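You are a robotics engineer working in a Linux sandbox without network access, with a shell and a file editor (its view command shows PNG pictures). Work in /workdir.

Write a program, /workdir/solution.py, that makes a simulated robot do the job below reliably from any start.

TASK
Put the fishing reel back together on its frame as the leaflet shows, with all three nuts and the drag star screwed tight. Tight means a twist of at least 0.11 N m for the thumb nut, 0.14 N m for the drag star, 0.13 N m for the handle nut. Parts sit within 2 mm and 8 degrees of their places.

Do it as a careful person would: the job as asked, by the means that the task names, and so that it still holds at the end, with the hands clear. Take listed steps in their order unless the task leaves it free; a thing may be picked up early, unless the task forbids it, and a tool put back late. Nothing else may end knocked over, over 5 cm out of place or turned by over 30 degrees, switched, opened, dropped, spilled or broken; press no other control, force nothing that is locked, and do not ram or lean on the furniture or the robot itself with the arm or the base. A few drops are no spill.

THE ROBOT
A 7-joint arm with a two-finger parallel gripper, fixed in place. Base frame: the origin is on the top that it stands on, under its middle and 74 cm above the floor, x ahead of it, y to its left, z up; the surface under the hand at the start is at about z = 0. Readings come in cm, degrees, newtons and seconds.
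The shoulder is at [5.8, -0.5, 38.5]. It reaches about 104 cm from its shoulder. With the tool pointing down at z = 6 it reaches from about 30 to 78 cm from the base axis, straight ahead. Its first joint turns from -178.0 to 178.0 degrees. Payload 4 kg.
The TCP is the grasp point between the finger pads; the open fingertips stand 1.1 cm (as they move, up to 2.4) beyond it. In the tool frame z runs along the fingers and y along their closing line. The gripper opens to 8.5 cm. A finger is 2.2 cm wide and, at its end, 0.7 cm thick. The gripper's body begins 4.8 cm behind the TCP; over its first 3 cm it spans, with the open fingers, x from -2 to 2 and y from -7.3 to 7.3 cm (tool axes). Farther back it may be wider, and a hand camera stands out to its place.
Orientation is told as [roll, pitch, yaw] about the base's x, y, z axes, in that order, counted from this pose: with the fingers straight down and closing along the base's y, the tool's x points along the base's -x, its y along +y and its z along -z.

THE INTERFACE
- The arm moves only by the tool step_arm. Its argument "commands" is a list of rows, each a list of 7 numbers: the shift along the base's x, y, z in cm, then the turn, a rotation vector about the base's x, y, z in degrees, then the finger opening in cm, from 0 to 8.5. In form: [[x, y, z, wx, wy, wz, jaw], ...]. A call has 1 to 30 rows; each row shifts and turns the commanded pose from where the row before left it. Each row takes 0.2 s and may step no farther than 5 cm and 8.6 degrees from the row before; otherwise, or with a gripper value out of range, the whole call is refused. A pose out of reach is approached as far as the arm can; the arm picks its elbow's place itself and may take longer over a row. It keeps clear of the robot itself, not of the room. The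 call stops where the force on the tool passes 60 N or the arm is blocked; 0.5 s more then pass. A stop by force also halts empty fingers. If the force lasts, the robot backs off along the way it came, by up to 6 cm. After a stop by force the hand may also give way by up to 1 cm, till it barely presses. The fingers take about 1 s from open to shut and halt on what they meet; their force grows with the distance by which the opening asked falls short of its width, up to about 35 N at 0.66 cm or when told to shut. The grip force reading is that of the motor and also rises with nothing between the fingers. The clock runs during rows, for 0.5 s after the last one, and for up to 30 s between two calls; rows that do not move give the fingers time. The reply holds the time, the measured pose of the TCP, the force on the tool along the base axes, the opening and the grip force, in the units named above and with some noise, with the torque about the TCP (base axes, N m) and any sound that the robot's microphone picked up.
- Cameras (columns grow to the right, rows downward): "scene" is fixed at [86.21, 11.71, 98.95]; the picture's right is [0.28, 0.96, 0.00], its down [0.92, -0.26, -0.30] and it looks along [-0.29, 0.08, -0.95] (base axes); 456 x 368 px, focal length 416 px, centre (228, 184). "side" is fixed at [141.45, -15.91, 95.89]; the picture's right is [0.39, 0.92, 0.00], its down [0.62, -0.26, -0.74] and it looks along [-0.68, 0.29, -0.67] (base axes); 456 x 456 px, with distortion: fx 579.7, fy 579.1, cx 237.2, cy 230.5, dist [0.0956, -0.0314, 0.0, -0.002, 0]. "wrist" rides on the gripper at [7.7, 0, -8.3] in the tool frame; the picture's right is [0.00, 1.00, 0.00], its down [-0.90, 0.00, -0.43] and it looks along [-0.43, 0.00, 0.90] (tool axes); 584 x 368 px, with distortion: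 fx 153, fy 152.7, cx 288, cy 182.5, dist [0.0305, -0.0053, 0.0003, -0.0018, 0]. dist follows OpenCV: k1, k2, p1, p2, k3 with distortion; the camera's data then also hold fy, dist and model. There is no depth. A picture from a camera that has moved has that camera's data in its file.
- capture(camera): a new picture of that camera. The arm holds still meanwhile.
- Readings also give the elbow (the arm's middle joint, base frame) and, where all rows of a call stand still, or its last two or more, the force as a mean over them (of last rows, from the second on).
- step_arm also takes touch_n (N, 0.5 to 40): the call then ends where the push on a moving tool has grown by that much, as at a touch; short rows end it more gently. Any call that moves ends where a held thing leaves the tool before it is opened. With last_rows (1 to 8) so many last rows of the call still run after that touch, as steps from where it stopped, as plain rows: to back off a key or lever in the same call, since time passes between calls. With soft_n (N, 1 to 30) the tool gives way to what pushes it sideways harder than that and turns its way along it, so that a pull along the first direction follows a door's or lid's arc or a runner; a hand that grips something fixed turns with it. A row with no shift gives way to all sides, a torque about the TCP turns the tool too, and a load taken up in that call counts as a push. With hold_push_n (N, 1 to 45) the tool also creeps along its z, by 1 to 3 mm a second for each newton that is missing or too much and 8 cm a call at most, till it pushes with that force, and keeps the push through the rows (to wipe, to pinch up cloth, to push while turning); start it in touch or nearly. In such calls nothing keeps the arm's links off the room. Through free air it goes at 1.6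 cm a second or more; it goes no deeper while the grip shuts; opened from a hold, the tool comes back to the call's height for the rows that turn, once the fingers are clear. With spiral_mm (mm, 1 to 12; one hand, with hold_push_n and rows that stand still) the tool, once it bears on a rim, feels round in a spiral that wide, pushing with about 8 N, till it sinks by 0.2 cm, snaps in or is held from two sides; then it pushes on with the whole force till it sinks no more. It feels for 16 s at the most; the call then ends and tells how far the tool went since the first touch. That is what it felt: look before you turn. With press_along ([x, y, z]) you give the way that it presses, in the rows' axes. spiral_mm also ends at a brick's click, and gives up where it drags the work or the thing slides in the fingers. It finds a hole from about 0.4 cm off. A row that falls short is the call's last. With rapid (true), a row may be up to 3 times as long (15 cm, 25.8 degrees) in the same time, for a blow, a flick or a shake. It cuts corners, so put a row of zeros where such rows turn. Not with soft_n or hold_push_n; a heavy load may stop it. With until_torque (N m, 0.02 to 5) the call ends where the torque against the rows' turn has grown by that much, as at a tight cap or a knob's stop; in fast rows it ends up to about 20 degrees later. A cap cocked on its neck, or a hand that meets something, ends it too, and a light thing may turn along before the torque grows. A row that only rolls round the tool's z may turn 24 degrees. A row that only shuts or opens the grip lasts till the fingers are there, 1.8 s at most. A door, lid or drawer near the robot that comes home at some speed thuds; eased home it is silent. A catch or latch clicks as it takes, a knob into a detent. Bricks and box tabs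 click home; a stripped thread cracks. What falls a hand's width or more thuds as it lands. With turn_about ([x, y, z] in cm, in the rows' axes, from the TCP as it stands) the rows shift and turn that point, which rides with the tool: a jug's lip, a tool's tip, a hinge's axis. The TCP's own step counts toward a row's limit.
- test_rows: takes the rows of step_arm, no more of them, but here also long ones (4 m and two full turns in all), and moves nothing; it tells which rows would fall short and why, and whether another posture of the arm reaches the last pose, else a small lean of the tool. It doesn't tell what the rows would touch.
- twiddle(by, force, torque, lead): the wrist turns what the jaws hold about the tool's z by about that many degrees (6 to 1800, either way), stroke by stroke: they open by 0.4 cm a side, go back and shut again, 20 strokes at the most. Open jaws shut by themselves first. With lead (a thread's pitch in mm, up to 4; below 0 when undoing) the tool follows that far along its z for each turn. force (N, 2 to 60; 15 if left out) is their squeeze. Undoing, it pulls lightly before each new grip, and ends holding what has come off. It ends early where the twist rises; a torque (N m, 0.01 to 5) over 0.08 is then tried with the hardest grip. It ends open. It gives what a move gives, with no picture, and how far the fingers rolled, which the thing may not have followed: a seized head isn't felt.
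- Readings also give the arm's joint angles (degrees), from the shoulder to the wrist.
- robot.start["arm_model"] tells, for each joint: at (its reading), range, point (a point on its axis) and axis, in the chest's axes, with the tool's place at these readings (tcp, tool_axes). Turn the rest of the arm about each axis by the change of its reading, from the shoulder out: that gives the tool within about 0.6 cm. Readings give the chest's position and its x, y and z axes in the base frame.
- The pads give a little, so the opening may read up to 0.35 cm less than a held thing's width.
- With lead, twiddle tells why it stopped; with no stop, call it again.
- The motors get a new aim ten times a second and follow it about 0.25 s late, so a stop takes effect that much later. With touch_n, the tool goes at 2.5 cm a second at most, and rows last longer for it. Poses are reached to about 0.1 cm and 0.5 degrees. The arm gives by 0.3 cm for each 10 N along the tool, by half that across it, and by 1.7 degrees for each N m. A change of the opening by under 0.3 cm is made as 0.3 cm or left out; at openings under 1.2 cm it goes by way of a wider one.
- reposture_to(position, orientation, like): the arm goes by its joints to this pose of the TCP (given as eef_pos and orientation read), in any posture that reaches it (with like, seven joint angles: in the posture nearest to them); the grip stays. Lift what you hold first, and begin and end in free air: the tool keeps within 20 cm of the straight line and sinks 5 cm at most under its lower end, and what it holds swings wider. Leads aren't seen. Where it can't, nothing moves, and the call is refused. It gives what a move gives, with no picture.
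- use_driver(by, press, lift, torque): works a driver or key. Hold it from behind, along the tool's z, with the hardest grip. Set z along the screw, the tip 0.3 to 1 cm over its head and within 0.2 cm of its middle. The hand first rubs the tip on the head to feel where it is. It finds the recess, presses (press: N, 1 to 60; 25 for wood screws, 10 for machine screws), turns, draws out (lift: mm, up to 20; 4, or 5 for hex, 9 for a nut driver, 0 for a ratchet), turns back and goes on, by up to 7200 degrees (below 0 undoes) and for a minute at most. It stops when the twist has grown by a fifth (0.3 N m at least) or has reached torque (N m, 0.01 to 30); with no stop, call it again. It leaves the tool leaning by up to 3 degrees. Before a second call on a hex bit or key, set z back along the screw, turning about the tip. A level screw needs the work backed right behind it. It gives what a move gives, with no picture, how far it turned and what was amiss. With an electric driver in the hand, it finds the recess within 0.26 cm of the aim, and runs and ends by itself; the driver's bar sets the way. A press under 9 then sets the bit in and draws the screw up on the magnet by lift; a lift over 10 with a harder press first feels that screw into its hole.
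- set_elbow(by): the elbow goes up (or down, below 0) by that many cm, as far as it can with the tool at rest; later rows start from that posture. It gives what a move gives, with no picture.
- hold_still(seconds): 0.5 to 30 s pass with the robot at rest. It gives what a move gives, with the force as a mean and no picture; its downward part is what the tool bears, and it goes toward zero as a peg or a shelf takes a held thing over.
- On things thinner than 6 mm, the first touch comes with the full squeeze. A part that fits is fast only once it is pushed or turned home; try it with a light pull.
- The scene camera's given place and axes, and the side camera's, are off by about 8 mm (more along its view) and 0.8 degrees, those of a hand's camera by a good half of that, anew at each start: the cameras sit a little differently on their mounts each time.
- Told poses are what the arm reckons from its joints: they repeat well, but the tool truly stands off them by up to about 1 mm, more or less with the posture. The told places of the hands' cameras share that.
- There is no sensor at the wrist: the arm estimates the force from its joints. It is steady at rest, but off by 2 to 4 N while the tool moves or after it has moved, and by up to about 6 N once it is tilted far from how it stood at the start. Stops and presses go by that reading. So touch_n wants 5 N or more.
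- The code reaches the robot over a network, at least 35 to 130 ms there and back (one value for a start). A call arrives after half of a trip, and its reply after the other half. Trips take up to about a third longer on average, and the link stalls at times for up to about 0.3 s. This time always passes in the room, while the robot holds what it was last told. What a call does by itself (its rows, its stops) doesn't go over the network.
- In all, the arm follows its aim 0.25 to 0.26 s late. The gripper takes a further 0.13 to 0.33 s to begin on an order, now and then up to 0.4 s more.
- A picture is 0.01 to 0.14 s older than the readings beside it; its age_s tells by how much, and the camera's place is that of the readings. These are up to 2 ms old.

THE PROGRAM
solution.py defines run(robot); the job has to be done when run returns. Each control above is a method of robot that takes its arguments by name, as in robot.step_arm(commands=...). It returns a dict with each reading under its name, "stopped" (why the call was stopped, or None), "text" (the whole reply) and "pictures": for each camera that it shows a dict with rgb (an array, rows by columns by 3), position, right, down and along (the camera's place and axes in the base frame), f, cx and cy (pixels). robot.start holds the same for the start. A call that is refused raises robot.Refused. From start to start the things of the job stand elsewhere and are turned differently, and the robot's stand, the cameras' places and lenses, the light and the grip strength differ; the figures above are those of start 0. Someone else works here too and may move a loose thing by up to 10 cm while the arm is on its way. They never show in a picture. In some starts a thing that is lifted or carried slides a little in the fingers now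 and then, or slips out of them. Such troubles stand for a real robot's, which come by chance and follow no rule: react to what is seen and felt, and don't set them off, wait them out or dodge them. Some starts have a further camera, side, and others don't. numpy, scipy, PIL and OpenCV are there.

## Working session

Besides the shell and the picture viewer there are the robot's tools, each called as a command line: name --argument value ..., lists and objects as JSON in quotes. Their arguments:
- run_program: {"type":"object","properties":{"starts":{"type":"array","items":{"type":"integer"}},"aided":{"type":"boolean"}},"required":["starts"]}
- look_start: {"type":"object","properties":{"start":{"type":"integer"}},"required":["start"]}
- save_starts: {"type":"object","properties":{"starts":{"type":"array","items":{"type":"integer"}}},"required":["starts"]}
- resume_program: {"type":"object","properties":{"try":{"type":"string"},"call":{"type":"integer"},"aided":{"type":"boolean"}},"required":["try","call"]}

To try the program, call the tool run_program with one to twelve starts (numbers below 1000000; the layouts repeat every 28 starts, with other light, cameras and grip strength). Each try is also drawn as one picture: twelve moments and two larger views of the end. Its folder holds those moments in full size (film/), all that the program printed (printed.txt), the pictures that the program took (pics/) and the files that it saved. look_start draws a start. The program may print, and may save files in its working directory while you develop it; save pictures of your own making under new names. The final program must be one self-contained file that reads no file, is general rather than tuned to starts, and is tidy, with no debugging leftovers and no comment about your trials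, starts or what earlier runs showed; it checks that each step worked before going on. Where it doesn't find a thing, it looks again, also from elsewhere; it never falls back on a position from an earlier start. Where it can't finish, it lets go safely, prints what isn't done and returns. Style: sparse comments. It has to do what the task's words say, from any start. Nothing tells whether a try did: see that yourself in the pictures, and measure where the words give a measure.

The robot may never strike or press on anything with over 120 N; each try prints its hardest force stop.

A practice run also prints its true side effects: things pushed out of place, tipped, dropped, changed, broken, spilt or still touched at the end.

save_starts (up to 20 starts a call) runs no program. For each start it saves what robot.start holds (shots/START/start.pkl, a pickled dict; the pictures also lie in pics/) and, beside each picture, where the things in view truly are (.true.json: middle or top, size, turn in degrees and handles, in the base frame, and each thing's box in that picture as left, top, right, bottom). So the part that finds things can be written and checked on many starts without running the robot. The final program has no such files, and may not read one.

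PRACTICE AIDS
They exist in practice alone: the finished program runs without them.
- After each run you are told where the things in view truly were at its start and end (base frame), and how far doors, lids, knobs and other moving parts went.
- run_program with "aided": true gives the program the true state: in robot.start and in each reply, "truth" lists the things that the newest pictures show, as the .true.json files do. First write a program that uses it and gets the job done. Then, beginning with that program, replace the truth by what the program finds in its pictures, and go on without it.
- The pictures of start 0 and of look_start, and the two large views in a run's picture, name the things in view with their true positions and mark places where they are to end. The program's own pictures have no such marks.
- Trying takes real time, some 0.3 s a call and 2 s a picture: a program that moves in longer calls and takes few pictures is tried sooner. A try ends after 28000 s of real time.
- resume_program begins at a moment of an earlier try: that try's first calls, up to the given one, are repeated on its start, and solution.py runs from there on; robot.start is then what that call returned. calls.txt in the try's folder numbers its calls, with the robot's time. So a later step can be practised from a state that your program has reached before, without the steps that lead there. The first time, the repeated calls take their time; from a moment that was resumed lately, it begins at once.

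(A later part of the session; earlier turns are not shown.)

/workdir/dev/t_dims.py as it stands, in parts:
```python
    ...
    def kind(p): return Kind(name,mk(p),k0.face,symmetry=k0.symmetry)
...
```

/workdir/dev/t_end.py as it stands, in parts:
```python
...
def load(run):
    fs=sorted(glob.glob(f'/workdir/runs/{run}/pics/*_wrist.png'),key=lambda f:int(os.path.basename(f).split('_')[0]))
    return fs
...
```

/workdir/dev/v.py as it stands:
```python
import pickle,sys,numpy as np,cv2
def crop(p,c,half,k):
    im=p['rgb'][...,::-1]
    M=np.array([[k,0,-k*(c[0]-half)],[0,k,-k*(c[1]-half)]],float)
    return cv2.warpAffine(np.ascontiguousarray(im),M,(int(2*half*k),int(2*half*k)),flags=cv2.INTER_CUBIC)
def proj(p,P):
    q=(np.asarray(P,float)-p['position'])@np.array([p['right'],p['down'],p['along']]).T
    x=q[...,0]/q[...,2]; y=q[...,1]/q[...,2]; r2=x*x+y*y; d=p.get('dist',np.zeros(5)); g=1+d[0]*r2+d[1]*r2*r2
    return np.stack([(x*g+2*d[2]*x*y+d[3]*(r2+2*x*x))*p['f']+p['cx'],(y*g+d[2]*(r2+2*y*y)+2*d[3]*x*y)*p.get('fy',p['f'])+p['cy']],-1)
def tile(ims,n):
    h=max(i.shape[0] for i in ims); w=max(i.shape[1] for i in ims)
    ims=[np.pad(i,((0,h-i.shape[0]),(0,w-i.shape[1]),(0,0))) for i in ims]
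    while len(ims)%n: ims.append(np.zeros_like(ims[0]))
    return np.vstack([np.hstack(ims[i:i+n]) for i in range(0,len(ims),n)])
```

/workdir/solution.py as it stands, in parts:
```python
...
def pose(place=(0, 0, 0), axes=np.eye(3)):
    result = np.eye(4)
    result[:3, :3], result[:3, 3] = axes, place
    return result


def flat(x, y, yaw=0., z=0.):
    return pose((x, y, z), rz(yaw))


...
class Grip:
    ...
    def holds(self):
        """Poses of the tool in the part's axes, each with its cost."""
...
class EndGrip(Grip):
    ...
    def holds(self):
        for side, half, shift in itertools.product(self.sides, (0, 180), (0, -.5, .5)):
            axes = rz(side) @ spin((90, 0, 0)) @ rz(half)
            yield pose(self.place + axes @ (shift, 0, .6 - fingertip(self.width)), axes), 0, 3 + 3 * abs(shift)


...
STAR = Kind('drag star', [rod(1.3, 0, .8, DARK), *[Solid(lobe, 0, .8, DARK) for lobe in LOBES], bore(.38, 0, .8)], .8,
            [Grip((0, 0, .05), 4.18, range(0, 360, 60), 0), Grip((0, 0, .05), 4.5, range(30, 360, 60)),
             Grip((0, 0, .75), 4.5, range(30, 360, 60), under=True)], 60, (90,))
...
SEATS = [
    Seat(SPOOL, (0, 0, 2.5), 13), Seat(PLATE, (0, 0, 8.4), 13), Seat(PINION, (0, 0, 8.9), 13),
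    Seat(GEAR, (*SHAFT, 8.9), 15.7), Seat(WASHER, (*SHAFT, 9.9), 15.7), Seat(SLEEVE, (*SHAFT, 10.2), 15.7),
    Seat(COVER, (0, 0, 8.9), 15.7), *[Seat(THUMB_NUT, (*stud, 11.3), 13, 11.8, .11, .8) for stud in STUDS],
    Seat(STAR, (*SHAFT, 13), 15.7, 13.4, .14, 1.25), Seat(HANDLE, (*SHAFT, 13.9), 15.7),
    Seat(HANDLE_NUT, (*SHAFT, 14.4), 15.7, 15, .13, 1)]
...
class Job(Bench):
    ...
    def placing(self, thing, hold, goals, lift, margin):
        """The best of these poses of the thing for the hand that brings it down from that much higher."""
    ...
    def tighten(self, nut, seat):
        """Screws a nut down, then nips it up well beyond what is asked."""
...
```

```bash
cd /workdir; export OMP_NUM_THREADS=1; cat > dev/t_seat.py <<'PY'
import glob,pickle,importlib.util,numpy as np
from unittest.mock import MagicMock
spec=importlib.util.spec_from_file_location('sol','/workdir/solution.py'); S=importlib.util.module_from_spec(spec)
import sys; sys.modules['sol']=S; spec.loader.exec_module(S)
seen=set()
for d in sorted(glob.glob('/workdir/runs/03[0-26]_start*')):
    i=int(d.split('start')[1])
    if i%28 in seen: continue
    try: r=pickle.load(open(d+'/rec.pkl','rb'))
    except Exception as e: print(d,e); continue
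    seen.add(i%28)
    robot=MagicMock(); robot.start=r['start']
    j=S.Job(robot); j.frame,j.leaflet=r['extra']['frame'],r['extra']['leaflet']
    for th,seat in list(zip(j.things,S.SEATS))[:9]: th.pose,th.fitted=j.frame@S.pose(seat.place),True
    star,seat=j.things[9],S.SEATS[9]
    hold=next(S.STAR.grips[0].holds())[0]
    n=sum(j.placing(star,hold,[j.frame@S.flat(*seat.place[:2],y,seat.rest)],seat.entry+S.HOVER-seat.rest,-.05) is not None for y in range(0,360,60))
    print(i%28,n,end=' | ')
print(len(seen))
# the new tightening sequence on a stub
j.things[10].pose=j.frame@S.pose(S.SEATS[10].place); nut=j.things[11]; nut.pose=j.frame@S.pose(S.SEATS[11].place)
calls=[]; skews=iter([-12,-12,1])
j.arm.move=lambda *a,**k:calls.append('move'); j.embrace=lambda n:calls.append('embrace'); j.gauge=lambda h:(calls.append('gauge'),next(skews))[1]
j.screw=lambda n,s,by,t:(calls.append((by,round(t,2))),t)[1]; j.crank=lambda h,by:calls.append(('crank',h.kind.name,by))
j.tighten(nut,S.SEATS[11]); print(calls)
PY
python dev/t_seat.py; cp -r src dev/src_v9; cp solution.py dev/solution_037.py
```

```text
12 6 | 13 6 | 14 6 | 15 6 | 16 6 | 17 6 | 18 6 | 19 6 | 20 6 | 21 6 | 22 6 | 23 6 | 24 6 | 25 5 | 26 6 | 27 6 | 0 6 | 1 6 | 2 6 | 3 6 | 4 6 | 5 6 | 6 6 | 7 6 | 8 6 | 9 6 | 10 6 | 11 6 | 28
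['embrace', (720, 0.21), 'move', 'gauge', 'embrace', (-240, 0.52), 'gauge', ('crank', 'paddle handle', 14), 'embrace', (720, 0.21), 'move', 'gauge', 'embrace', (40, 0.33), (40, 0.33), (40, 0.33), 'move']
```

run_program --starts '[246,247,248,249,250,251,252,253,254,255,256,257]'

```text
start 246: the program ran to its end; ended at 1583 s after 529 calls; force stops 0; side effects: none; picture: runs/037_start246/film.png
truly, at the start (base frame, cm): line spool middle [1.2, 37.9, 4.1], turned 149.0 degrees; bridge plate middle [33.9, 16.0, 3.7], turned -50.0 degrees; pinion middle [36.5, 35.9, 0.7], turned -80.0 degrees; main gear middle [34.1, 30.0, 0.5], turned -78.0 degrees; drag washer middle [22.6, 25.2, 1.7], turned -29.0 degrees; drag sleeve middle [51.7, 9.4, 1.4], turned 80.0 degrees; side cover middle [69.9, 34.8, 1.9], turned 108.0 degrees; paddle handle middle [46.1, 42.9, 1.6], turned -17.0 degrees; thumb nut middle [49.5, 19.3, 0.8], turned 157.0 degrees; thumb nut middle [78.5, 37.5, 0.8], turned -104.0 degrees; drag star middle [62.4, 16.4, 0.5], turned 65.0 degrees; handle nut middle [46.7, 35.8, 0.9], turned -81.0 degrees
truly, at the end (base frame, cm): line spool middle [45.0, 29.1, 6.6], turned 44.0 degrees; bridge plate middle [45.0, 28.7, 12.1], turned 0.0 degrees; pinion middle [45.0, 29.1, 9.6], turned -94.0 degrees; main gear middle [45.0, 26.3, 9.4], turned -164.0 degrees; drag washer middle [45.0, 26.4, 10.1], turned -30.0 degrees; drag sleeve middle [45.0, 26.4, 11.6], turned 81.0 degrees; side cover middle [45.0, 28.6, 10.7], turned 1.0 degrees; paddle handle middle [45.0, 26.3, 15.5], turned -1.0 degrees; thumb nut middle [41.5, 29.6, 12.0], turned 149.0 degrees; thumb nut middle [48.6, 29.6, 12.0], turned -154.0 degrees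; drag star middle [45.0, 26.3, 13.5], turned 60.0 degrees; handle nut middle [45.0, 26.3, 15.3], turned -133.0 degrees; washer peg middle [22.6, 25.2, 1.1], turned -29.0 degrees; spool block middle [26.0, 37.0, 0.7], turned 0.0 degrees; leaflet middle [47.6, 60.7, 13.3], turned 8.0 degrees
The reel is assembled, with its nuts and the drag star tight.

start 247: the program ran to its end; ended at 1721 s after 578 calls; force stops 0; side effects: none; picture: runs/037_start247/film.png
truly, at the start (base frame, cm): line spool middle [67.0, -21.4, 4.1], turned 171.0 degrees; bridge plate middle [70.7, -36.7, 3.7], turned -37.0 degrees; pinion middle [64.7, -10.1, 0.7], turned -108.0 degrees; main gear middle [76.4, -10.0, 0.5], turned -25.0 degrees; drag washer middle [77.4, -29.5, 1.7], turned 158.0 degrees; drag sleeve middle [30.3, 2.3, 1.4], turned 17.0 degrees; side cover middle [63.1, 8.3, 1.9], turned 136.0 degrees; paddle handle middle [25.8, 14.1, 1.6], turned -10.0 degrees; thumb nut middle [57.9, -12.1, 0.8], turned 115.0 degrees; thumb nut middle [42.3, 30.5, 0.8], turned 156.0 degrees; drag star middle [43.5, 21.6, 0.5], turned 19.0 degrees; handle nut middle [37.4, 0.2, 0.9], turned 119.0 degrees
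truly, at the end (base frame, cm): line spool middle [50.2, -6.3, 6.6], turned 156.0 degrees; bridge plate middle [50.4, -6.1, 12.1], turned 135.0 degrees; pinion middle [50.2, -6.3, 9.6], turned -78.0 degrees; main gear middle [52.0, -4.4, 9.4], turned 46.0 degrees; drag washer middle [52.1, -4.4, 10.1], turned -87.0 degrees; drag sleeve middle [52.0, -4.4, 11.6], turned 10.0 degrees; side cover middle [50.5, -6.1, 10.7], turned 135.0 degrees; paddle handle middle [52.1, -4.4, 15.5], turned -45.0 degrees; thumb nut middle [52.3, -9.3, 12.0], turned 72.0 degrees; thumb nut middle [47.3, -4.3, 12.0], turned 73.0 degrees; drag star middle [52.1, -4.4, 13.5], turned -45.0 degrees; handle nut middle [52.1, -4.4, 15.3], turned 69.0 degrees; leaflet middle [30.5, -25.6, 13.3], turned 138.0 degrees; spool block middle [58.0, -25.5, 0.7], turned 135.0 degrees
Trying again, as the bridge plate slid in the fingers.
Trying again, as the drag washer slid in the fingers.
Trying again, as the thumb nut has moved.
The reel is assembled, with its nuts and the drag star tight.

start 248: the program ran to its end; ended at 1667 s after 541 calls; force stops 0; side effects: none; picture: runs/037_start248/film.png
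truly, at the start (base frame, cm): line spool middle [52.5, 48.5, 4.1], turned -167.0 degrees; bridge plate middle [16.9, 22.6, 3.7], turned -15.0 degrees; pinion middle [36.2, 34.2, 0.7], turned -88.0 degrees; main gear middle [25.6, 63.8, 0.5], turned -130.0 degrees; drag washer middle [38.2, 59.2, 1.7], turned -107.0 degrees; drag sleeve middle [31.0, 13.5, 1.4], turned -165.0 degrees; side cover middle [45.1, 26.6, 1.9], turned 138.0 degrees; paddle handle middle [30.8, -6.3, 1.6], turned 104.0 degrees; thumb nut middle [14.3, 9.1, 0.8], turned -29.0 degrees; thumb nut middle [35.8, 0.1, 0.8], turned 120.0 degrees; drag star middle [17.2, -4.8, 0.5], turned 149.0 degrees; handle nut middle [20.3, 39.4, 0.9], turned -44.0 degrees; leaflet middle [65.8, 18.1, 13.3], turned -89.0 degrees
truly, at the end (base frame, cm): line spool middle [34.0, 24.9, 6.6], turned -137.0 degrees; bridge plate middle [33.6, 25.0, 12.1], turned -90.0 degrees; pinion middle [34.0, 24.9, 9.6], turned -104.0 degrees; main gear middle [31.2, 25.0, 9.4], turned 145.0 degrees; drag washer middle [31.3, 25.0, 10.1], turned -136.0 degrees; drag sleeve middle [31.3, 24.9, 11.6], turned -137.0 degrees; side cover middle [33.7, 24.9, 10.7], turned -91.0 degrees; paddle handle middle [31.2, 25.1, 15.5], turned -91.0 degrees; thumb nut middle [34.6, 21.4, 12.0], turned 46.0 degrees; thumb nut middle [34.6, 28.5, 12.0], turned 142.0 degrees; drag star middle [31.3, 25.0, 13.5], turned -151.0 degrees; handle nut middle [31.3, 25.0, 15.3], turned -108.0 degrees; spool block middle [42.0, 44.0, 0.7], turned -90.0 degrees
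Trying again, as the pinion has moved.
The reel is assembled, with its nuts and the drag star tight.

start 249: the program ran to its end; ended at 1660 s after 545 calls; force stops 0; side effects: none; picture: runs/037_start249/film.png
truly, at the start (base frame, cm): line spool middle [42.1, -1.9, 4.1], turned 87.0 degrees; bridge plate middle [17.2, 27.2, 3.7], turned 111.0 degrees; pinion middle [61.7, 13.1, 0.7], turned -63.0 degrees; main gear middle [38.8, 10.4, 0.5], turned 25.0 degrees; drag washer middle [17.6, -8.7, 1.7], turned -35.0 degrees; drag sleeve middle [53.4, -12.0, 1.4], turned 40.0 degrees; side cover middle [65.7, 22.8, 1.9], turned -101.0 degrees; paddle handle middle [67.2, -2.7, 1.6], turned 112.0 degrees; thumb nut middle [74.2, 1.9, 0.8], turned 174.0 degrees; thumb nut middle [83.6, 4.1, 0.8], turned 70.0 degrees; drag star middle [90.0, 1.3, 0.5], turned 150.0 degrees; handle nut middle [57.2, 0.3, 0.9], turned -161.0 degrees
truly, at the end (base frame, cm): line spool middle [50.0, 9.0, 6.6], turned 102.0 degrees; bridge plate middle [49.9, 8.6, 12.1], turned 0.0 degrees; pinion middle [50.0, 8.9, 9.6], turned -136.0 degrees; main gear middle [49.9, 6.3, 9.4], turned 92.0 degrees; drag washer middle [49.9, 6.2, 10.1], turned -48.0 degrees; drag sleeve middle [50.0, 6.3, 11.6], turned 87.0 degrees; side cover middle [50.0, 8.6, 10.7], turned -1.0 degrees; paddle handle middle [50.0, 6.3, 15.5], turned 179.0 degrees; thumb nut middle [46.4, 9.6, 12.0], turned 130.0 degrees; thumb nut middle [53.5, 9.6, 12.0], turned 49.0 degrees; drag star middle [49.9, 6.3, 13.5], turned 147.0 degrees; handle nut middle [49.9, 6.3, 15.3], turned 172.0 degrees; leaflet middle [47.4, 42.0, 13.3], turned -3.0 degrees; spool block middle [31.0,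 17.0, 0.7], turned 0.0 degrees
The reel is assembled, with its nuts and the drag star tight.

start 250: the program ran to its end; ended at 1488 s after 545 calls; force stops 0; side effects: surf nut on the floor; picture: runs/037_start250/film.png
truly, at the start (base frame, cm): line spool middle [64.1, 30.0, 4.1], turned -136.0 degrees; bridge plate middle [50.1, 29.8, 3.7], turned 134.0 degrees; pinion middle [66.0, 13.8, 0.7], turned 113.0 degrees; main gear middle [63.6, 2.1, 0.5], turned 62.0 degrees; drag washer middle [69.4, 34.3, 1.7], turned -139.0 degrees; drag sleeve middle [67.4, 18.2, 1.4], turned -128.0 degrees; side cover middle [31.8, -20.0, 1.9], turned 132.0 degrees; paddle handle middle [14.9, 6.1, 1.6], turned -50.0 degrees; thumb nut middle [43.3, 17.4, 0.8], turned 141.0 degrees; thumb nut middle [44.2, 11.9, 0.8], turned 23.0 degrees; drag star middle [45.3, -1.7, 0.5], turned 49.0 degrees; handle nut middle [59.6, 20.9, 0.9], turned -138.0 degrees; washer peg middle [69.4, 34.3, 1.1], turned -139.0 degrees
truly, at the end (base frame, cm): line spool middle [55.9, 7.8, 6.6], turned -136.0 degrees; bridge plate middle [55.6, 8.1, 12.1], turned -134.0 degrees; pinion middle [55.9, 7.8, 9.6], turned 68.0 degrees; main gear middle [54.0, 9.7, 9.4], turned 27.0 degrees; drag washer middle [53.9, 9.7, 10.1], turned -178.0 degrees; drag sleeve middle [53.9, 9.7, 11.6], turned -113.0 degrees; side cover middle [55.7, 8.0, 10.8], turned -135.0 degrees; paddle handle middle [14.9, 6.1, 1.6], turned -50.0 degrees; thumb nut middle [48.4, 21.2, -73.1], turned 67.0 degrees; thumb nut middle [58.8, 9.9, 12.0], turned -23.0 degrees; drag star middle [45.3, -1.7, 0.5], turned 49.0 degrees; handle nut middle [59.6, 20.9, 0.9], turned -138.0 degrees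; spool block middle [75.0, 15.6, 0.7], turned -135.0 degrees; leaflet middle [81.9, -11.4, 13.3], turned -137.0 degrees; washer peg middle [69.4, 34.3, 1.1], turned -139.0 degrees
The thumb nut slipped out of the fingers; looking for it.
Trying again, as the grip missed the thumb nut.
Trying again, as the grip missed the thumb nut.
Trying again, as there is no way to take hold of the thumb nut.
Trying again, as there is no way to take hold of the thumb nut.
Trying again, as the thumb nut has moved.
Trying again, as the thumb nut has moved.
Trying again, as the grip missed the thumb nut.
Trying again, as the thumb nut has moved.
Trying again, as the thumb nut has moved.
Trying again, as the grip missed the thumb nut.
Trying again, as the grip missed the thumb nut.
Stopped: the grip missed the thumb nut. Not done: thumb nut, drag star, paddle handle, handle nut.

start 251: the program ran to its end; ended at 865 s after 343 calls; force stops 0; side effects: none; picture: runs/037_start251/film.png
truly, at the start (base frame, cm): line spool middle [73.6, 27.2, 4.1], turned -33.0 degrees; bridge plate middle [92.1, 33.7, 3.7], turned -47.0 degrees; pinion middle [69.7, 33.9, 0.7], turned -26.0 degrees; main gear middle [59.2, 41.0, 0.5], turned 135.0 degrees; drag washer middle [75.9, 45.9, 1.7], turned -174.0 degrees; drag sleeve middle [75.8, 17.8, 1.4], turned -86.0 degrees; side cover middle [42.3, 24.9, 1.9], turned -120.0 degrees; paddle handle middle [48.5, 0.1, 1.6], turned 123.0 degrees; thumb nut middle [35.3, 2.6, 0.8], turned -106.0 degrees; thumb nut middle [56.9, -27.8, 0.8], turned 131.0 degrees; drag star middle [50.1, -11.1, 0.5], turned 55.0 degrees; handle nut middle [58.6, 26.6, 0.9], turned 109.0 degrees
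truly, at the end (base frame, cm): line spool middle [63.0, 14.8, 6.6], turned -3.0 degrees; bridge plate middle [62.7, 15.2, 12.1], turned -135.0 degrees; pinion middle [63.0, 14.9, 9.6], turned -82.0 degrees; main gear middle [61.1, 16.9, 9.4], turned 39.0 degrees; drag washer middle [61.1, 16.9, 10.1], turned 132.0 degrees; drag sleeve middle [80.3, 19.7, 1.5], turned -47.0 degrees; side cover middle [42.3, 24.9, 1.9], turned -120.0 degrees; paddle handle middle [48.5, 0.1, 1.6], turned 123.0 degrees; thumb nut middle [35.3, 2.6, 0.8], turned -106.0 degrees; thumb nut middle [56.9, -27.8, 0.8], turned 131.0 degrees; drag star middle [50.1, -11.1, 0.5], turned 55.0 degrees; handle nut middle [58.6, 26.6, 0.9], turned 109.0 degrees; spool block middle [82.7, 23.3, 0.7], turned -132.0 degrees; washer peg middle [75.9, 45.9, 1.1], turned -174.0 degrees; leaflet middle [88.6, -1.0, 13.3], turned -139.0 degrees
The bridge plate slipped out of the fingers; looking for it.
Trying again, as the bridge plate slid in the fingers.
The drag sleeve slipped out of the fingers; looking for it.
Trying again, as there is no way to take hold of the drag sleeve.
Trying again, as the grip missed the drag sleeve.
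Trying again, as there is no way to take hold of the drag sleeve.
Trying again, as there is no way to take hold of the drag sleeve.
Trying again, as there is no way to take hold of the drag sleeve.
Trying again, as there is no way to take hold of the drag sleeve.
Trying again, as there is no way to take hold of the drag sleeve.
Trying again, as there is no way to take hold of the drag sleeve.
Trying again, as there is no way to take hold of the drag sleeve.
Trying again, as there is no way to take hold of the drag sleeve.
Trying again, as there is no way to take hold of the drag sleeve.
Stopped: there is no way to take hold of the drag sleeve. Not done: drag sleeve, side cover, thumb nut, thumb nut, drag star, paddle handle, handle nut.

start 252: the program ran to its end; ended at 1893 s after 663 calls; force stops 0; side effects: none; picture: runs/037_start252/film.png
truly, at the start (base frame, cm): line spool middle [50.5, 41.7, 4.1], turned 149.0 degrees; bridge plate middle [42.1, -0.6, 3.7], turned -93.0 degrees; pinion middle [22.5, 18.6, 0.7], turned 43.0 degrees; main gear middle [36.6, 13.0, 0.5], turned -36.0 degrees; drag washer middle [28.8, 21.4, 1.7], turned 37.0 degrees; drag sleeve middle [51.5, 15.1, 1.4], turned -96.0 degrees; side cover middle [68.2, 30.7, 1.9], turned -14.0 degrees; paddle handle middle [87.2, 33.7, 1.6], turned -126.0 degrees; thumb nut middle [77.4, 40.8, 0.8], turned 116.0 degrees; thumb nut middle [59.0, 33.3, 0.8], turned -134.0 degrees; drag star middle [78.7, 20.9, 0.5], turned -134.0 degrees; handle nut middle [58.0, 14.4, 0.9], turned -89.0 degrees; spool block middle [31.0, 37.0, 0.7], turned 0.0 degrees; washer peg middle [28.8, 21.4, 1.1], turned 37.0 degrees
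truly, at the end (base frame, cm): line spool middle [50.1, 29.0, 6.6], turned 80.0 degrees; bridge plate middle [50.0, 28.5, 12.1], turned 0.0 degrees; pinion middle [50.1, 29.0, 9.6], turned -91.0 degrees; main gear middle [50.0, 26.3, 9.4], turned 19.0 degrees; drag washer middle [50.1, 26.2, 10.1], turned 60.0 degrees; drag sleeve middle [50.0, 26.3, 11.6], turned -82.0 degrees; side cover middle [50.0, 28.7, 10.7], turned -1.0 degrees; paddle handle middle [50.1, 26.3, 15.5], turned 0.0 degrees; thumb nut middle [53.5, 29.6, 12.0], turned 88.0 degrees; thumb nut middle [46.4, 29.6, 12.0], turned 178.0 degrees; drag star middle [50.0, 26.2, 13.5], turned -121.0 degrees; handle nut middle [50.0, 26.2, 15.3], turned -94.0 degrees; washer peg middle [28.8, 21.4, 1.1], turned 37.0 degrees; spool block middle [31.0, 37.0, 0.7], turned 0.0 degrees
The line spool slipped out of the fingers; looking for it.
Trying again, as the line spool has moved.
The main gear slipped out of the fingers; looking for it.
The paddle handle slipped out of the fingers; looking for it.
The reel is assembled, with its nuts and the drag star tight.

start 253: the program ran to its end; ended at 1591 s after 506 calls; force stops 0; side effects: none; picture: runs/037_start253/film.png
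truly, at the start (base frame, cm): line spool middle [44.7, 31.0, 4.1], turned -170.0 degrees; bridge plate middle [52.5, 60.1, 3.7], turned -137.0 degrees; pinion middle [17.6, 41.7, 0.7], turned 156.0 degrees; main gear middle [36.1, 63.7, 0.5], turned 85.0 degrees; drag washer middle [34.6, 53.3, 1.7], turned -68.0 degrees; drag sleeve middle [20.8, 26.4, 1.4], turned -158.0 degrees; side cover middle [29.8, 2.7, 1.9], turned -124.0 degrees; paddle handle middle [45.3, -10.4, 1.6], turned 53.0 degrees; thumb nut middle [20.8, 33.6, 0.8], turned -112.0 degrees; thumb nut middle [36.6, -9.4, 0.8], turned 126.0 degrees; drag star middle [18.1, 9.1, 0.5], turned -4.0 degrees; handle nut middle [33.2, 13.0, 0.9], turned 85.0 degrees; washer peg middle [34.6, 53.3, 1.1], turned -68.0 degrees; spool block middle [42.0, 44.0, 0.7], turned -90.0 degrees
truly, at the end (base frame, cm): line spool middle [34.0, 25.0, 6.6], turned -140.0 degrees; bridge plate middle [33.6, 24.9, 12.1], turned -89.0 degrees; main gear middle [31.3, 24.9, 9.4], turned 35.0 degrees; drag washer middle [31.3, 24.8, 10.1], turned -109.0 degrees; drag sleeve middle [31.3, 24.9, 11.6], turned -164.0 degrees; side cover middle [33.6, 25.0, 10.7], turned -90.0 degrees; paddle handle middle [31.2, 25.0, 15.5], turned 89.0 degrees; thumb nut middle [34.6, 28.5, 12.0], turned -163.0 degrees; thumb nut middle [34.6, 21.4, 12.0], turned -160.0 degrees; drag star middle [31.3, 24.9, 13.5], turned 29.0 degrees; handle nut middle [31.3, 24.9, 15.3], turned 68.0 degrees; spool block middle [42.0, 44.0, 0.7], turned -90.0 degrees; washer peg middle [34.7, 53.3, 1.1], turned -68.0 degrees
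The reel is assembled, with its nuts and the drag star tight.

start 254: the program ran to its end; ended at 1668 s after 539 calls; force stops 0; side effects: none; picture: runs/037_start254/film.png
truly, at the start (base frame, cm): line spool middle [1.0, 40.6, 4.1], turned 99.0 degrees; bridge plate middle [42.6, 12.6, 3.7], turned 61.0 degrees; pinion middle [38.5, 42.3, 0.7], turned -105.0 degrees; main gear middle [50.5, 47.7, 0.5], turned 0.0 degrees; drag washer middle [10.3, 30.0, 1.7], turned 4.0 degrees; drag sleeve middle [65.1, 48.9, 1.4], turned 68.0 degrees; side cover middle [73.9, 23.3, 1.9], turned -101.0 degrees; paddle handle middle [78.4, 36.5, 1.6], turned 8.0 degrees; thumb nut middle [43.9, 48.1, 0.8], turned -148.0 degrees; thumb nut middle [54.0, 32.4, 0.8], turned -157.0 degrees; drag star middle [88.2, 28.9, 0.5], turned -54.0 degrees; handle nut middle [60.1, 44.9, 0.9], turned 13.0 degrees
truly, at the end (base frame, cm): line spool middle [45.0, 34.0, 6.6], turned -17.0 degrees; bridge plate middle [45.0, 33.6, 12.1], turned 1.0 degrees; main gear middle [45.0, 31.3, 9.4], turned 56.0 degrees; drag washer middle [45.1, 31.4, 10.1], turned -82.0 degrees; drag sleeve middle [45.1, 31.4, 11.6], turned 54.0 degrees; side cover middle [45.0, 33.6, 10.7], turned -1.0 degrees; paddle handle middle [45.0, 31.3, 15.5], turned 0.0 degrees; thumb nut middle [41.4, 34.6, 12.0], turned 128.0 degrees; thumb nut middle [48.5, 34.6, 12.0], turned 176.0 degrees; drag star middle [45.1, 31.3, 13.5], turned -60.0 degrees; handle nut middle [45.1, 31.3, 15.3], turned -24.0 degrees; spool block middle [26.0, 42.0, 0.7], turned 0.0 degrees; washer peg middle [10.4, 30.0, 1.1], turned 4.0 degrees; leaflet middle [48.0, 63.9, 13.3], turned 1.0 degrees
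Trying again, as the line spool slid in the fingers.
Trying again, as the pinion has moved.
The reel is assembled, with its nuts and the drag star tight.

start 255: the program ran to its end; ended at 1588 s after 507 calls; force stops 0; side effects: none; picture: runs/037_start255/film.png
truly, at the start (base frame, cm): line spool middle [46.2, 44.8, 4.1], turned -29.0 degrees; bridge plate middle [84.4, 20.5, 3.7], turned -100.0 degrees; pinion middle [27.0, 23.1, 0.7], turned -65.0 degrees; main gear middle [62.3, 55.2, 0.5], turned 37.0 degrees; drag washer middle [78.2, 50.0, 1.7], turned 163.0 degrees; drag sleeve middle [35.5, 47.9, 1.4], turned -134.0 degrees; side cover middle [0.4, 35.8, 1.9], turned -155.0 degrees; paddle handle middle [25.3, 60.8, 1.6], turned -73.0 degrees; thumb nut middle [32.8, 32.7, 0.8], turned 166.0 degrees; thumb nut middle [34.3, 55.7, 0.8], turned -78.0 degrees; drag star middle [28.0, 45.4, 0.5], turned -156.0 degrees; handle nut middle [54.5, 36.0, 0.9], turned -84.0 degrees; leaflet middle [44.5, 4.2, 13.3], turned -179.0 degrees; spool block middle [64.0, 28.0, 0.7], turned 180.0 degrees
truly, at the end (base frame, cm): line spool middle [44.9, 36.0, 6.6], turned -58.0 degrees; bridge plate middle [44.9, 36.4, 12.1], turned 179.0 degrees; pinion middle [44.9, 36.0, 9.6], turned 69.0 degrees; main gear middle [45.0, 38.7, 9.4], turned 83.0 degrees; drag washer middle [45.0, 38.7, 10.1], turned -163.0 degrees; drag sleeve middle [45.0, 38.7, 11.6], turned -144.0 degrees; side cover middle [45.0, 36.4, 10.7], turned 179.0 degrees; paddle handle middle [45.1, 38.7, 15.5], turned 180.0 degrees; thumb nut middle [48.6, 35.4, 12.0], turned 66.0 degrees; thumb nut middle [41.5, 35.4, 12.0], turned -140.0 degrees; drag star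 middle [45.0, 38.7, 13.5], turned -180.0 degrees; handle nut middle [45.0, 38.7, 15.3], turned -103.0 degrees; leaflet middle [44.5, 4.2, 13.3], turned -179.0 degrees; spool block middle [64.0, 28.0, 0.7], turned 180.0 degrees
The pinion slipped out of the fingers; looking for it.
The reel is assembled, with its nuts and the drag star tight.

start 256: the program ran to its end; ended at 1462 s after 461 calls; force stops 0; side effects: none; picture: runs/037_start256/film.png
truly, at the start (base frame, cm): line spool middle [53.8, -23.0, 4.1], turned -133.0 degrees; bridge plate middle [25.4, -19.2, 3.7], turned 6.0 degrees; pinion middle [63.5, -12.1, 0.7], turned 168.0 degrees; main gear middle [36.0, -35.2, 0.5], turned -135.0 degrees; drag washer middle [44.1, -23.9, 1.7], turned 15.0 degrees; drag sleeve middle [45.3, -12.6, 1.4], turned 109.0 degrees; side cover middle [59.8, 13.9, 1.9], turned -130.0 degrees; paddle handle middle [70.0, 26.3, 1.6], turned 98.0 degrees; thumb nut middle [54.8, -11.4, 0.8], turned -152.0 degrees; thumb nut middle [73.7, 17.8, 0.8], turned 121.0 degrees; drag star middle [68.5, -15.4, 0.5], turned 55.0 degrees; handle nut middle [43.8, 6.1, 0.9], turned -79.0 degrees; washer peg middle [44.1, -23.9, 1.1], turned 15.0 degrees; spool block middle [31.1, -8.5, 0.7], turned 45.0 degrees
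truly, at the end (base frame, cm): line spool middle [50.2, -0.7, 6.6], turned -73.0 degrees; bridge plate middle [50.5, -1.0, 12.1], turned 45.0 degrees; pinion middle [50.3, -0.7, 9.6], turned 166.0 degrees; main gear middle [52.2, -2.7, 9.4], turned -136.0 degrees; drag washer middle [52.2, -2.7, 10.1], turned 28.0 degrees; drag sleeve middle [52.2, -2.7, 11.6], turned 108.0 degrees; side cover middle [50.5, -0.9, 10.7], turned 44.0 degrees; paddle handle middle [52.2, -2.6, 15.5], turned 45.0 degrees; thumb nut middle [47.3, -2.8, 12.0], turned 142.0 degrees; thumb nut middle [52.3, 2.2, 12.0], turned 132.0 degrees; drag star middle [52.2, -2.7, 13.5], turned 45.0 degrees; handle nut middle [52.2, -2.7, 15.3], turned 159.0 degrees; leaflet middle [30.4, 22.5, 13.3], turned 42.0 degrees; spool block middle [31.1, -8.5, 0.7], turned 45.0 degrees; washer peg middle [44.1, -23.9, 1.1], turned 15.0 degrees
The reel is assembled, with its nuts and the drag star tight.

start 257: the program ran to its end; ended at 1694 s after 560 calls; force stops 0; side effects: none; picture: runs/037_start257/film.png
truly, at the start (base frame, cm): line spool middle [34.0, 28.1, 4.1], turned -169.0 degrees; bridge plate middle [12.1, 47.1, 3.7], turned -145.0 degrees; pinion middle [47.4, 11.9, 0.7], turned 135.0 degrees; main gear middle [39.0, 16.9, 0.5], turned -32.0 degrees; drag washer middle [17.8, 28.2, 1.7], turned 9.0 degrees; drag sleeve middle [69.3, 20.1, 1.4], turned 24.0 degrees; side cover middle [56.0, 39.0, 1.9], turned -76.0 degrees; paddle handle middle [80.4, 43.4, 1.6], turned 44.0 degrees; thumb nut middle [65.6, 35.5, 0.8], turned 107.0 degrees; thumb nut middle [54.4, 19.2, 0.8], turned 174.0 degrees; drag star middle [83.2, 25.9, 0.5], turned 149.0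 degrees; handle nut middle [73.9, 32.0, 0.9], turned 53.0 degrees
truly, at the end (base frame, cm): line spool middle [45.0, 29.0, 6.6], turned 152.0 degrees; bridge plate middle [45.1, 28.6, 12.1], turned 0.0 degrees; pinion middle [45.0, 28.9, 9.6], turned 60.0 degrees; main gear middle [45.1, 26.2, 9.4], turned 24.0 degrees; drag washer middle [45.1, 26.2, 10.1], turned -12.0 degrees; drag sleeve middle [45.1, 26.2, 11.6], turned 39.0 degrees; side cover middle [45.0, 28.6, 10.7], turned -1.0 degrees; paddle handle middle [45.0, 26.2, 15.5], turned 179.0 degrees; thumb nut middle [48.6, 29.6, 12.0], turned 66.0 degrees; thumb nut middle [41.5, 29.6, 12.0], turned 118.0 degrees; drag star middle [45.1, 26.2, 13.5], turned -120.0 degrees; handle nut middle [45.1, 26.2, 15.3], turned 29.0 degrees; spool block middle [26.0, 37.0, 0.7], turned 0.0 degrees; washer peg middle [17.8, 28.2, 1.1], turned 9.0 degrees; leaflet middle [42.2, 59.7, 13.3], turned 5.0 degrees
The line spool slipped out of the fingers; looking for it.
Trying again, as the bridge plate did not go on.
The reel is assembled, with its nuts and the drag star tight.
```

```bash
cd /workdir; ls runs/037_start250 runs/037_start250/film; ls runs/037_start250/pics | wc -l; ls runs/037_start251/pics | wc -l; head -5 runs/037_start250/calls.txt; ls runs/037_start251/pics | tail -12; cat runs/037_start251/pics/$(ls runs/037_start251/pics | grep json | tail -1)
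```

```text
runs/037_start250:
calls.txt
film
film.png
pics
printed.txt
solution.py

runs/037_start250/film:
00_0s.png
01_35s.png
02_109s.png
03_139s.png
04_198s.png
05_250s.png
06_346s.png
07_510s.png
08_830s.png
09_1043s.png
10_1374s.png
11_1488s.png
308
200
1 1.4 s step_arm
2 10.3 s reposture_to
3 10.4 s capture
4 11.5 s reposture_to
5 11.6 s capture
372_wrist.json
372_wrist.png
374_wrist.json
374_wrist.png
376_wrist.json
376_wrist.png
378_wrist.json
378_wrist.png
380_wrist.json
380_wrist.png
382_wrist.json
382_wrist.png
{"position": [78.47, 28.45, 18.28], "right": [0.2547, -0.967, 0.0017], "down": [-0.8745, -0.2295, 0.4273], "along": [-0.4128, -0.1103, -0.9041], "f": 153.0, "cx": 288.0, "cy": 182.5, "fy": 152.7, "dist": [0.0305, -0.0053, 0.0003, -0.0018, 0], "model": "radial", "age_s": 0.101}
```

View /workdir/runs/037_start251/film.png

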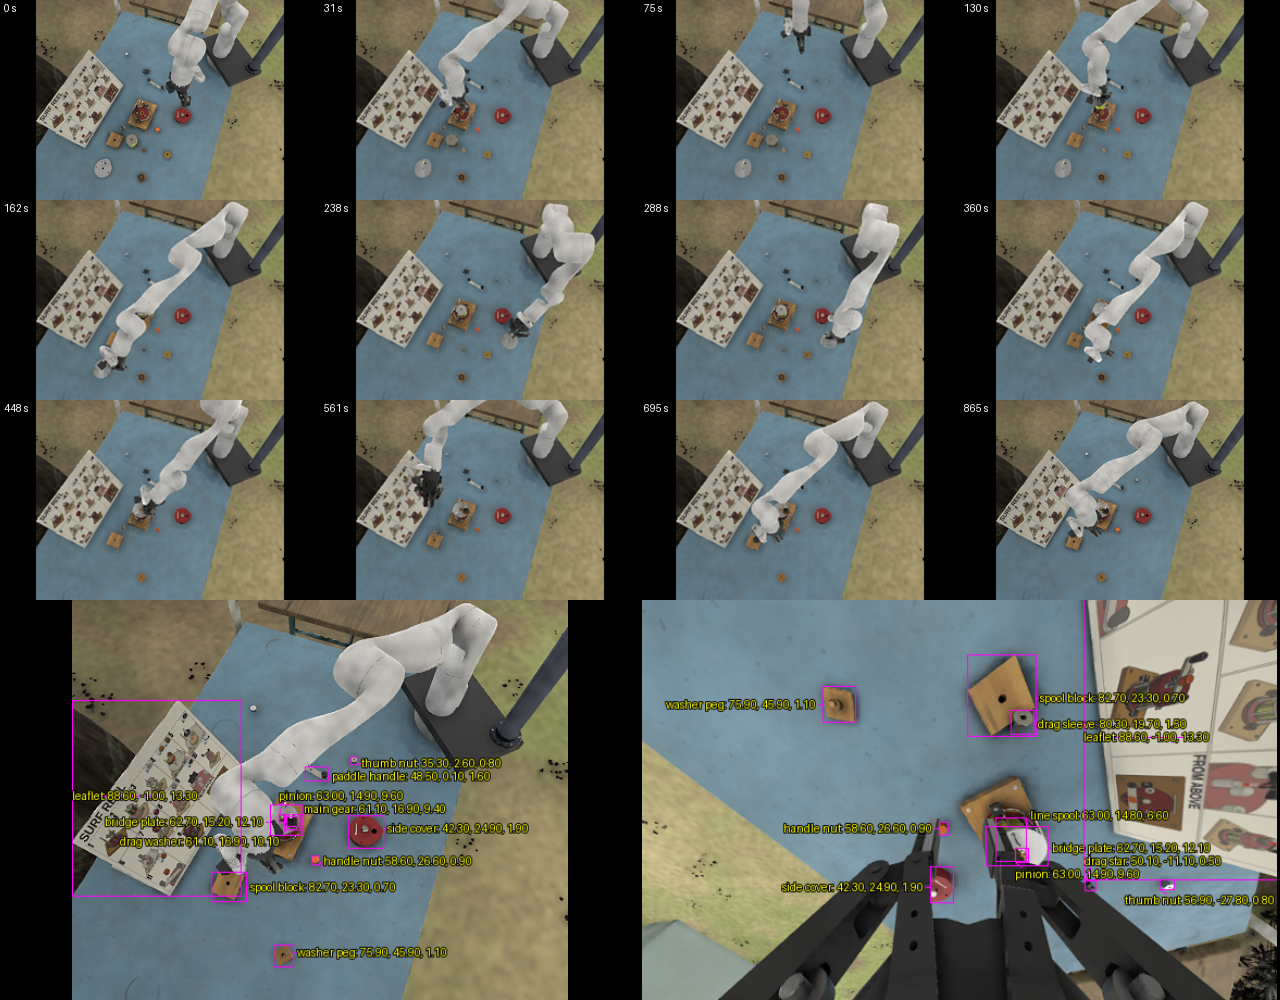

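View /workdir/runs/037_start250/film.png

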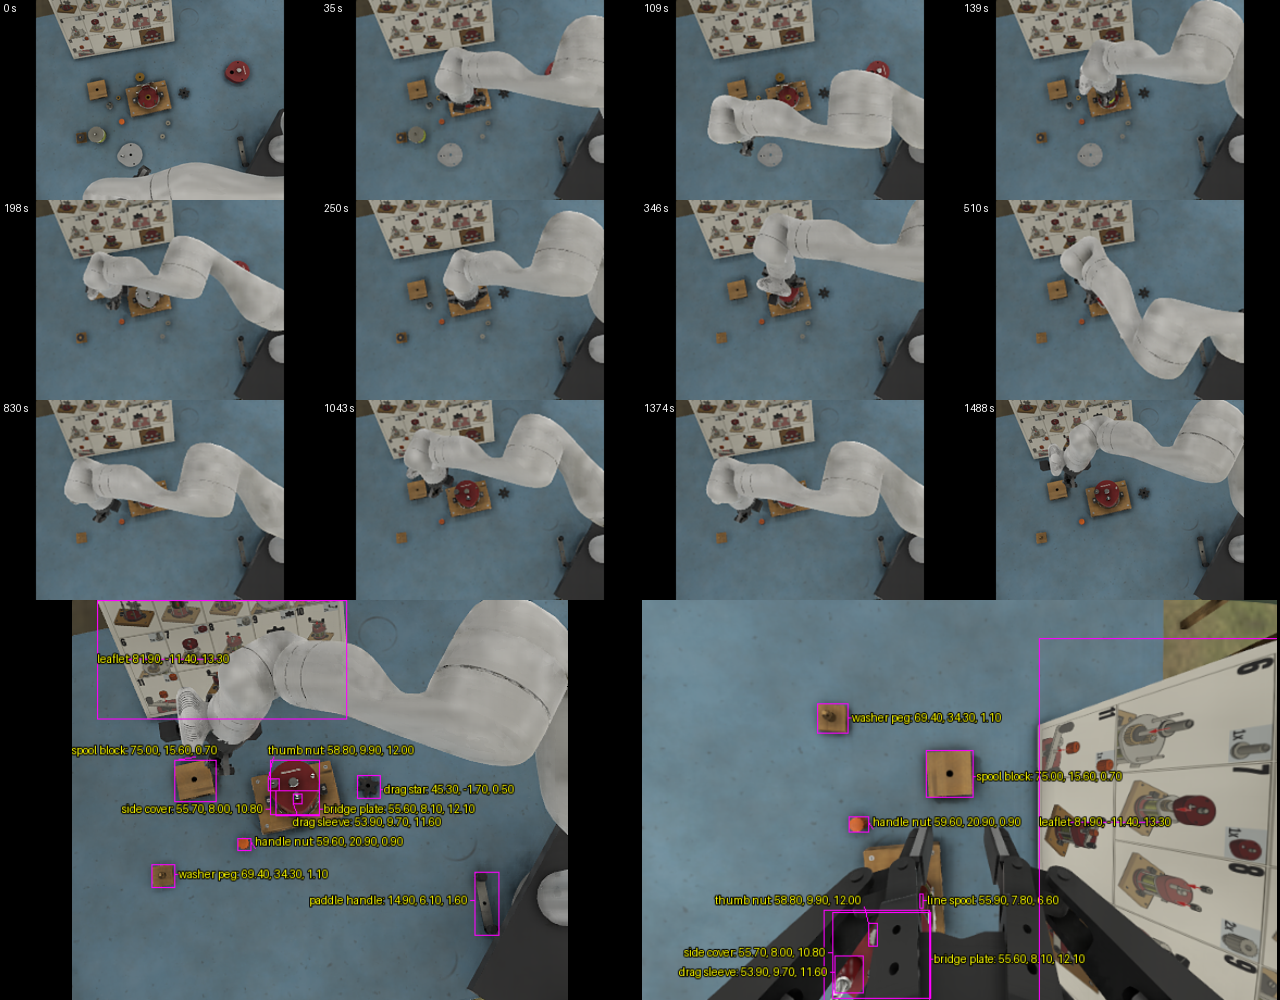

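```bash
cd /workdir; cat dev/load.py | head -60; awk '{print $1,$2,$4}' runs/037_start251/calls.txt | sed -n 195,343p | awk '{printf "%s:%s:%s ", $1,$2,substr($3,1,4)}'; echo; ls runs/037_start251/pics | grep png | tr '\n' ' ' | sed 's/_wrist.png//g'
```

```text
import sys,pickle,json,time,glob,os
for f in sorted(glob.glob('/workdir/src/[a-y]_*.py')): exec(compile(open(f).read(),f,'exec'))
sys.path.insert(0,'/workdir/dev')
from v import tile
np.set_printoptions(precision=3,suppress=True,linewidth=180)
def start(i): return pickle.load(open(f'/workdir/shots/{i}/start.pkl','rb'))
class Fake:
    def __init__(s,i): s.start=start(i)
def tool_of(r): return pose(r['eef_pos'],Rotation.from_euler('xyz',r['orientation'],degrees=True).as_matrix()@TOOL_DOWN)
def bgr(c): return np.ascontiguousarray(np.clip(c*np.array([112,138,148]),0,255).astype('u1')[...,::-1])
def zoom(v,c,half,k,img=None):
    im=bgr(v.colour if img is None else img); M=np.array([[k,0,-k*(c[0]-half)],[0,k,-k*(c[1]-half)]],float)
    return cv2.warpAffine(im,M,(int(2*half*k),int(2*half*k)),flags=cv2.INTER_CUBIC),lambda uv:((uv-(np.array(c)-half))*k)
def poly(im,pts,col=(0,255,0)): cv2.polylines(im,[(np.asarray(pts)*16).round().astype('i4')],True,col,1,cv2.LINE_AA,4)
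def log(*a): print(*a)
def tag(*a): pass
KINDS={k.name: k for k in (SPOOL, PLATE, PINION, GEAR, WASHER, SLEEVE, COVER, THUMB_NUT, STAR, HANDLE, HANDLE_NUT, BLOCK, PEG)}
def true_pose(t):
    w = flat(*t['centre'][:2], t['yaw'], t['foot_top_z'][0])
    return w @ flat(0, .4) if t['name'] in ('bridge plate','side cover') else w
class Run:
        d=pickle.load(open(f'/workdir/runs/{path}/rec.pkl','rb')); s.rec=d['rec']; s.start=d['start']; s.x=d['extra']; s.path=path
        s.lens=inverse(tool_of(s.start))@View(s.start['pictures']['wrist']).told
    def view(s,i):
        r=s.rec[i]; p=dict(r['pic']); p['rgb']=cv2.imdecode(p['rgb'],1)
        v=View(p,s.x.get('mount',np.zeros(6)),s.lens,r['width']); v.truth=r['truth']; v.tags=r.get('tags',[]); v.index=i
        return v
    def tagged(s,t,name=None): return [i for i,r in enumerate(s.rec) if any(g[0]==t and (name is None or g[1]==name) for g in r.get('tags',[]))]
DATA=[f'012_start{i}' for i in (0,2,3,4,7,9,11,16,22,24,26,27)]

D13=[f'013_start{i}' for i in (1,5,6,8,10,12,13,14,15,17,19,26)]
def truth_of(v,k,near):
    ts=[t for t in v.truth or [] if t['name']==k.name]
    if not ts: return None
    t=min(ts,key=lambda t:np.linalg.norm(true_pose(t)[:3,3]-near[:3,3])); return true_pose(t),t
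D14=[f'014_start{i}' for i in (1,8,11,12,19,20,21,23,25,18,3,7)]
195:401.1:step 196:401.9:step 197:402.7:step 198:403.5:step 199:408.6:step 200:409.8:step 201:410.6:step 202:412.1:step 203:416.2:repo 204:416.3:capt 205:418.3:step 206:420.3:repo 207:420.3:capt 208:421.2:step 209:422.0:step 210:422.8:step 211:423.6:step 212:425.9:step 213:427.2:step 214:427.4:capt 215:428.6:step 216:430.6:step 217:435.5:repo 218:437.3:step 219:437.4:capt 220:438.2:step 221:439.0:step 222:439.8:step 223:440.6:step 224:443.3:step 225:447.7:step 226:448.8:step 227:450.0:step 228:450.8:step 229:452.6:step 230:460.4:repo 231:460.4:capt 232:462.6:step 233:466.8:repo 234:466.9:capt 235:467.8:step 236:468.6:step 237:469.4:step 238:470.1:step 239:472.3:step 240:473.7:step 241:473.8:capt 242:475.1:step 243:476.5:step 244:478.2:repo 245:480.2:step 246:485.6:repo 247:485.7:capt 248:491.1:repo 249:491.2:capt 250:496.6:repo 251:496.7:capt 252:504.1:repo 253:504.2:capt 254:505.7:repo 255:505.8:capt 256:508.3:repo 257:508.4:capt 258:531.9:repo 259:532.0:capt 260:533.2:repo 261:533.3:capt 262:535.8:repo 263:535.9:capt 264:551.4:step 265:557.6:repo 266:561.5:repo 267:563.4:step 268:563.5:capt 269:565.4:step 270:566.9:step 271:567.7:step 272:568.5:step 273:570.7:step 274:572.1:step 275:573.4:step 276:574.8:step 277:580.5:step 278:583.1:step 279:588.0:repo 280:592.0:repo 281:593.0:step 282:593.1:capt 283:594.6:repo 284:594.7:capt 285:597.2:repo 286:597.2:capt 287:624.6:repo 288:624.7:capt 289:626.8:repo 290:626.9:capt 291:629.3:repo 292:629.4:capt 293:651.2:step 294:653.8:repo 295:653.9:capt 296:656.4:repo 297:656.5:capt 298:658.9:repo 299:659.0:capt 300:663.2:repo 301:663.3:capt 302:664.8:repo 303:664.9:capt 304:666.5:repo 305:666.6:capt 306:691.2:repo 307:691.3:capt 308:692.7:repo 309:692.8:capt 310:695.2:repo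 311:695.3:capt 312:714.9:repo 313:715.0:capt 314:717.1:repo 315:717.2:capt 316:719.6:repo 317:719.7:capt 318:745.3:repo 319:745.4:capt 320:746.7:repo 321:746.8:capt 322:749.3:repo 323:749.4:capt 324:772.7:repo 325:772.8:capt 326:774.9:repo 327:775.0:capt 328:777.4:repo 329:777.5:capt 330:802.6:repo 331:802.7:capt 332:804.8:repo 333:804.8:capt 334:806.6:repo 335:806.6:capt 336:832.9:repo 337:833.0:capt 338:834.3:repo 339:834.4:capt 340:836.8:repo 341:836.9:capt 342:862.8:step 343:864.6:step 
000_scene.png 000_side.png 000 004 006 009 011 014 016 019 022 024 027 029 032 034 037 039 042 045 053 060 070 074 079 084 086 088 091 093 095 100 107 120 122 124 130 134 140 149 151 154 159 167 172 183 186 194 199 210 213 217 222 233 236 244 249 262 265 273 279 281 283 286 288 290 293 295 297 303 318 320 322 325 327 329 332 334 337 339 341 343 345 347 350 352 354 356 359 361 363 365 367 369 372 374 376 378 380 382 
```

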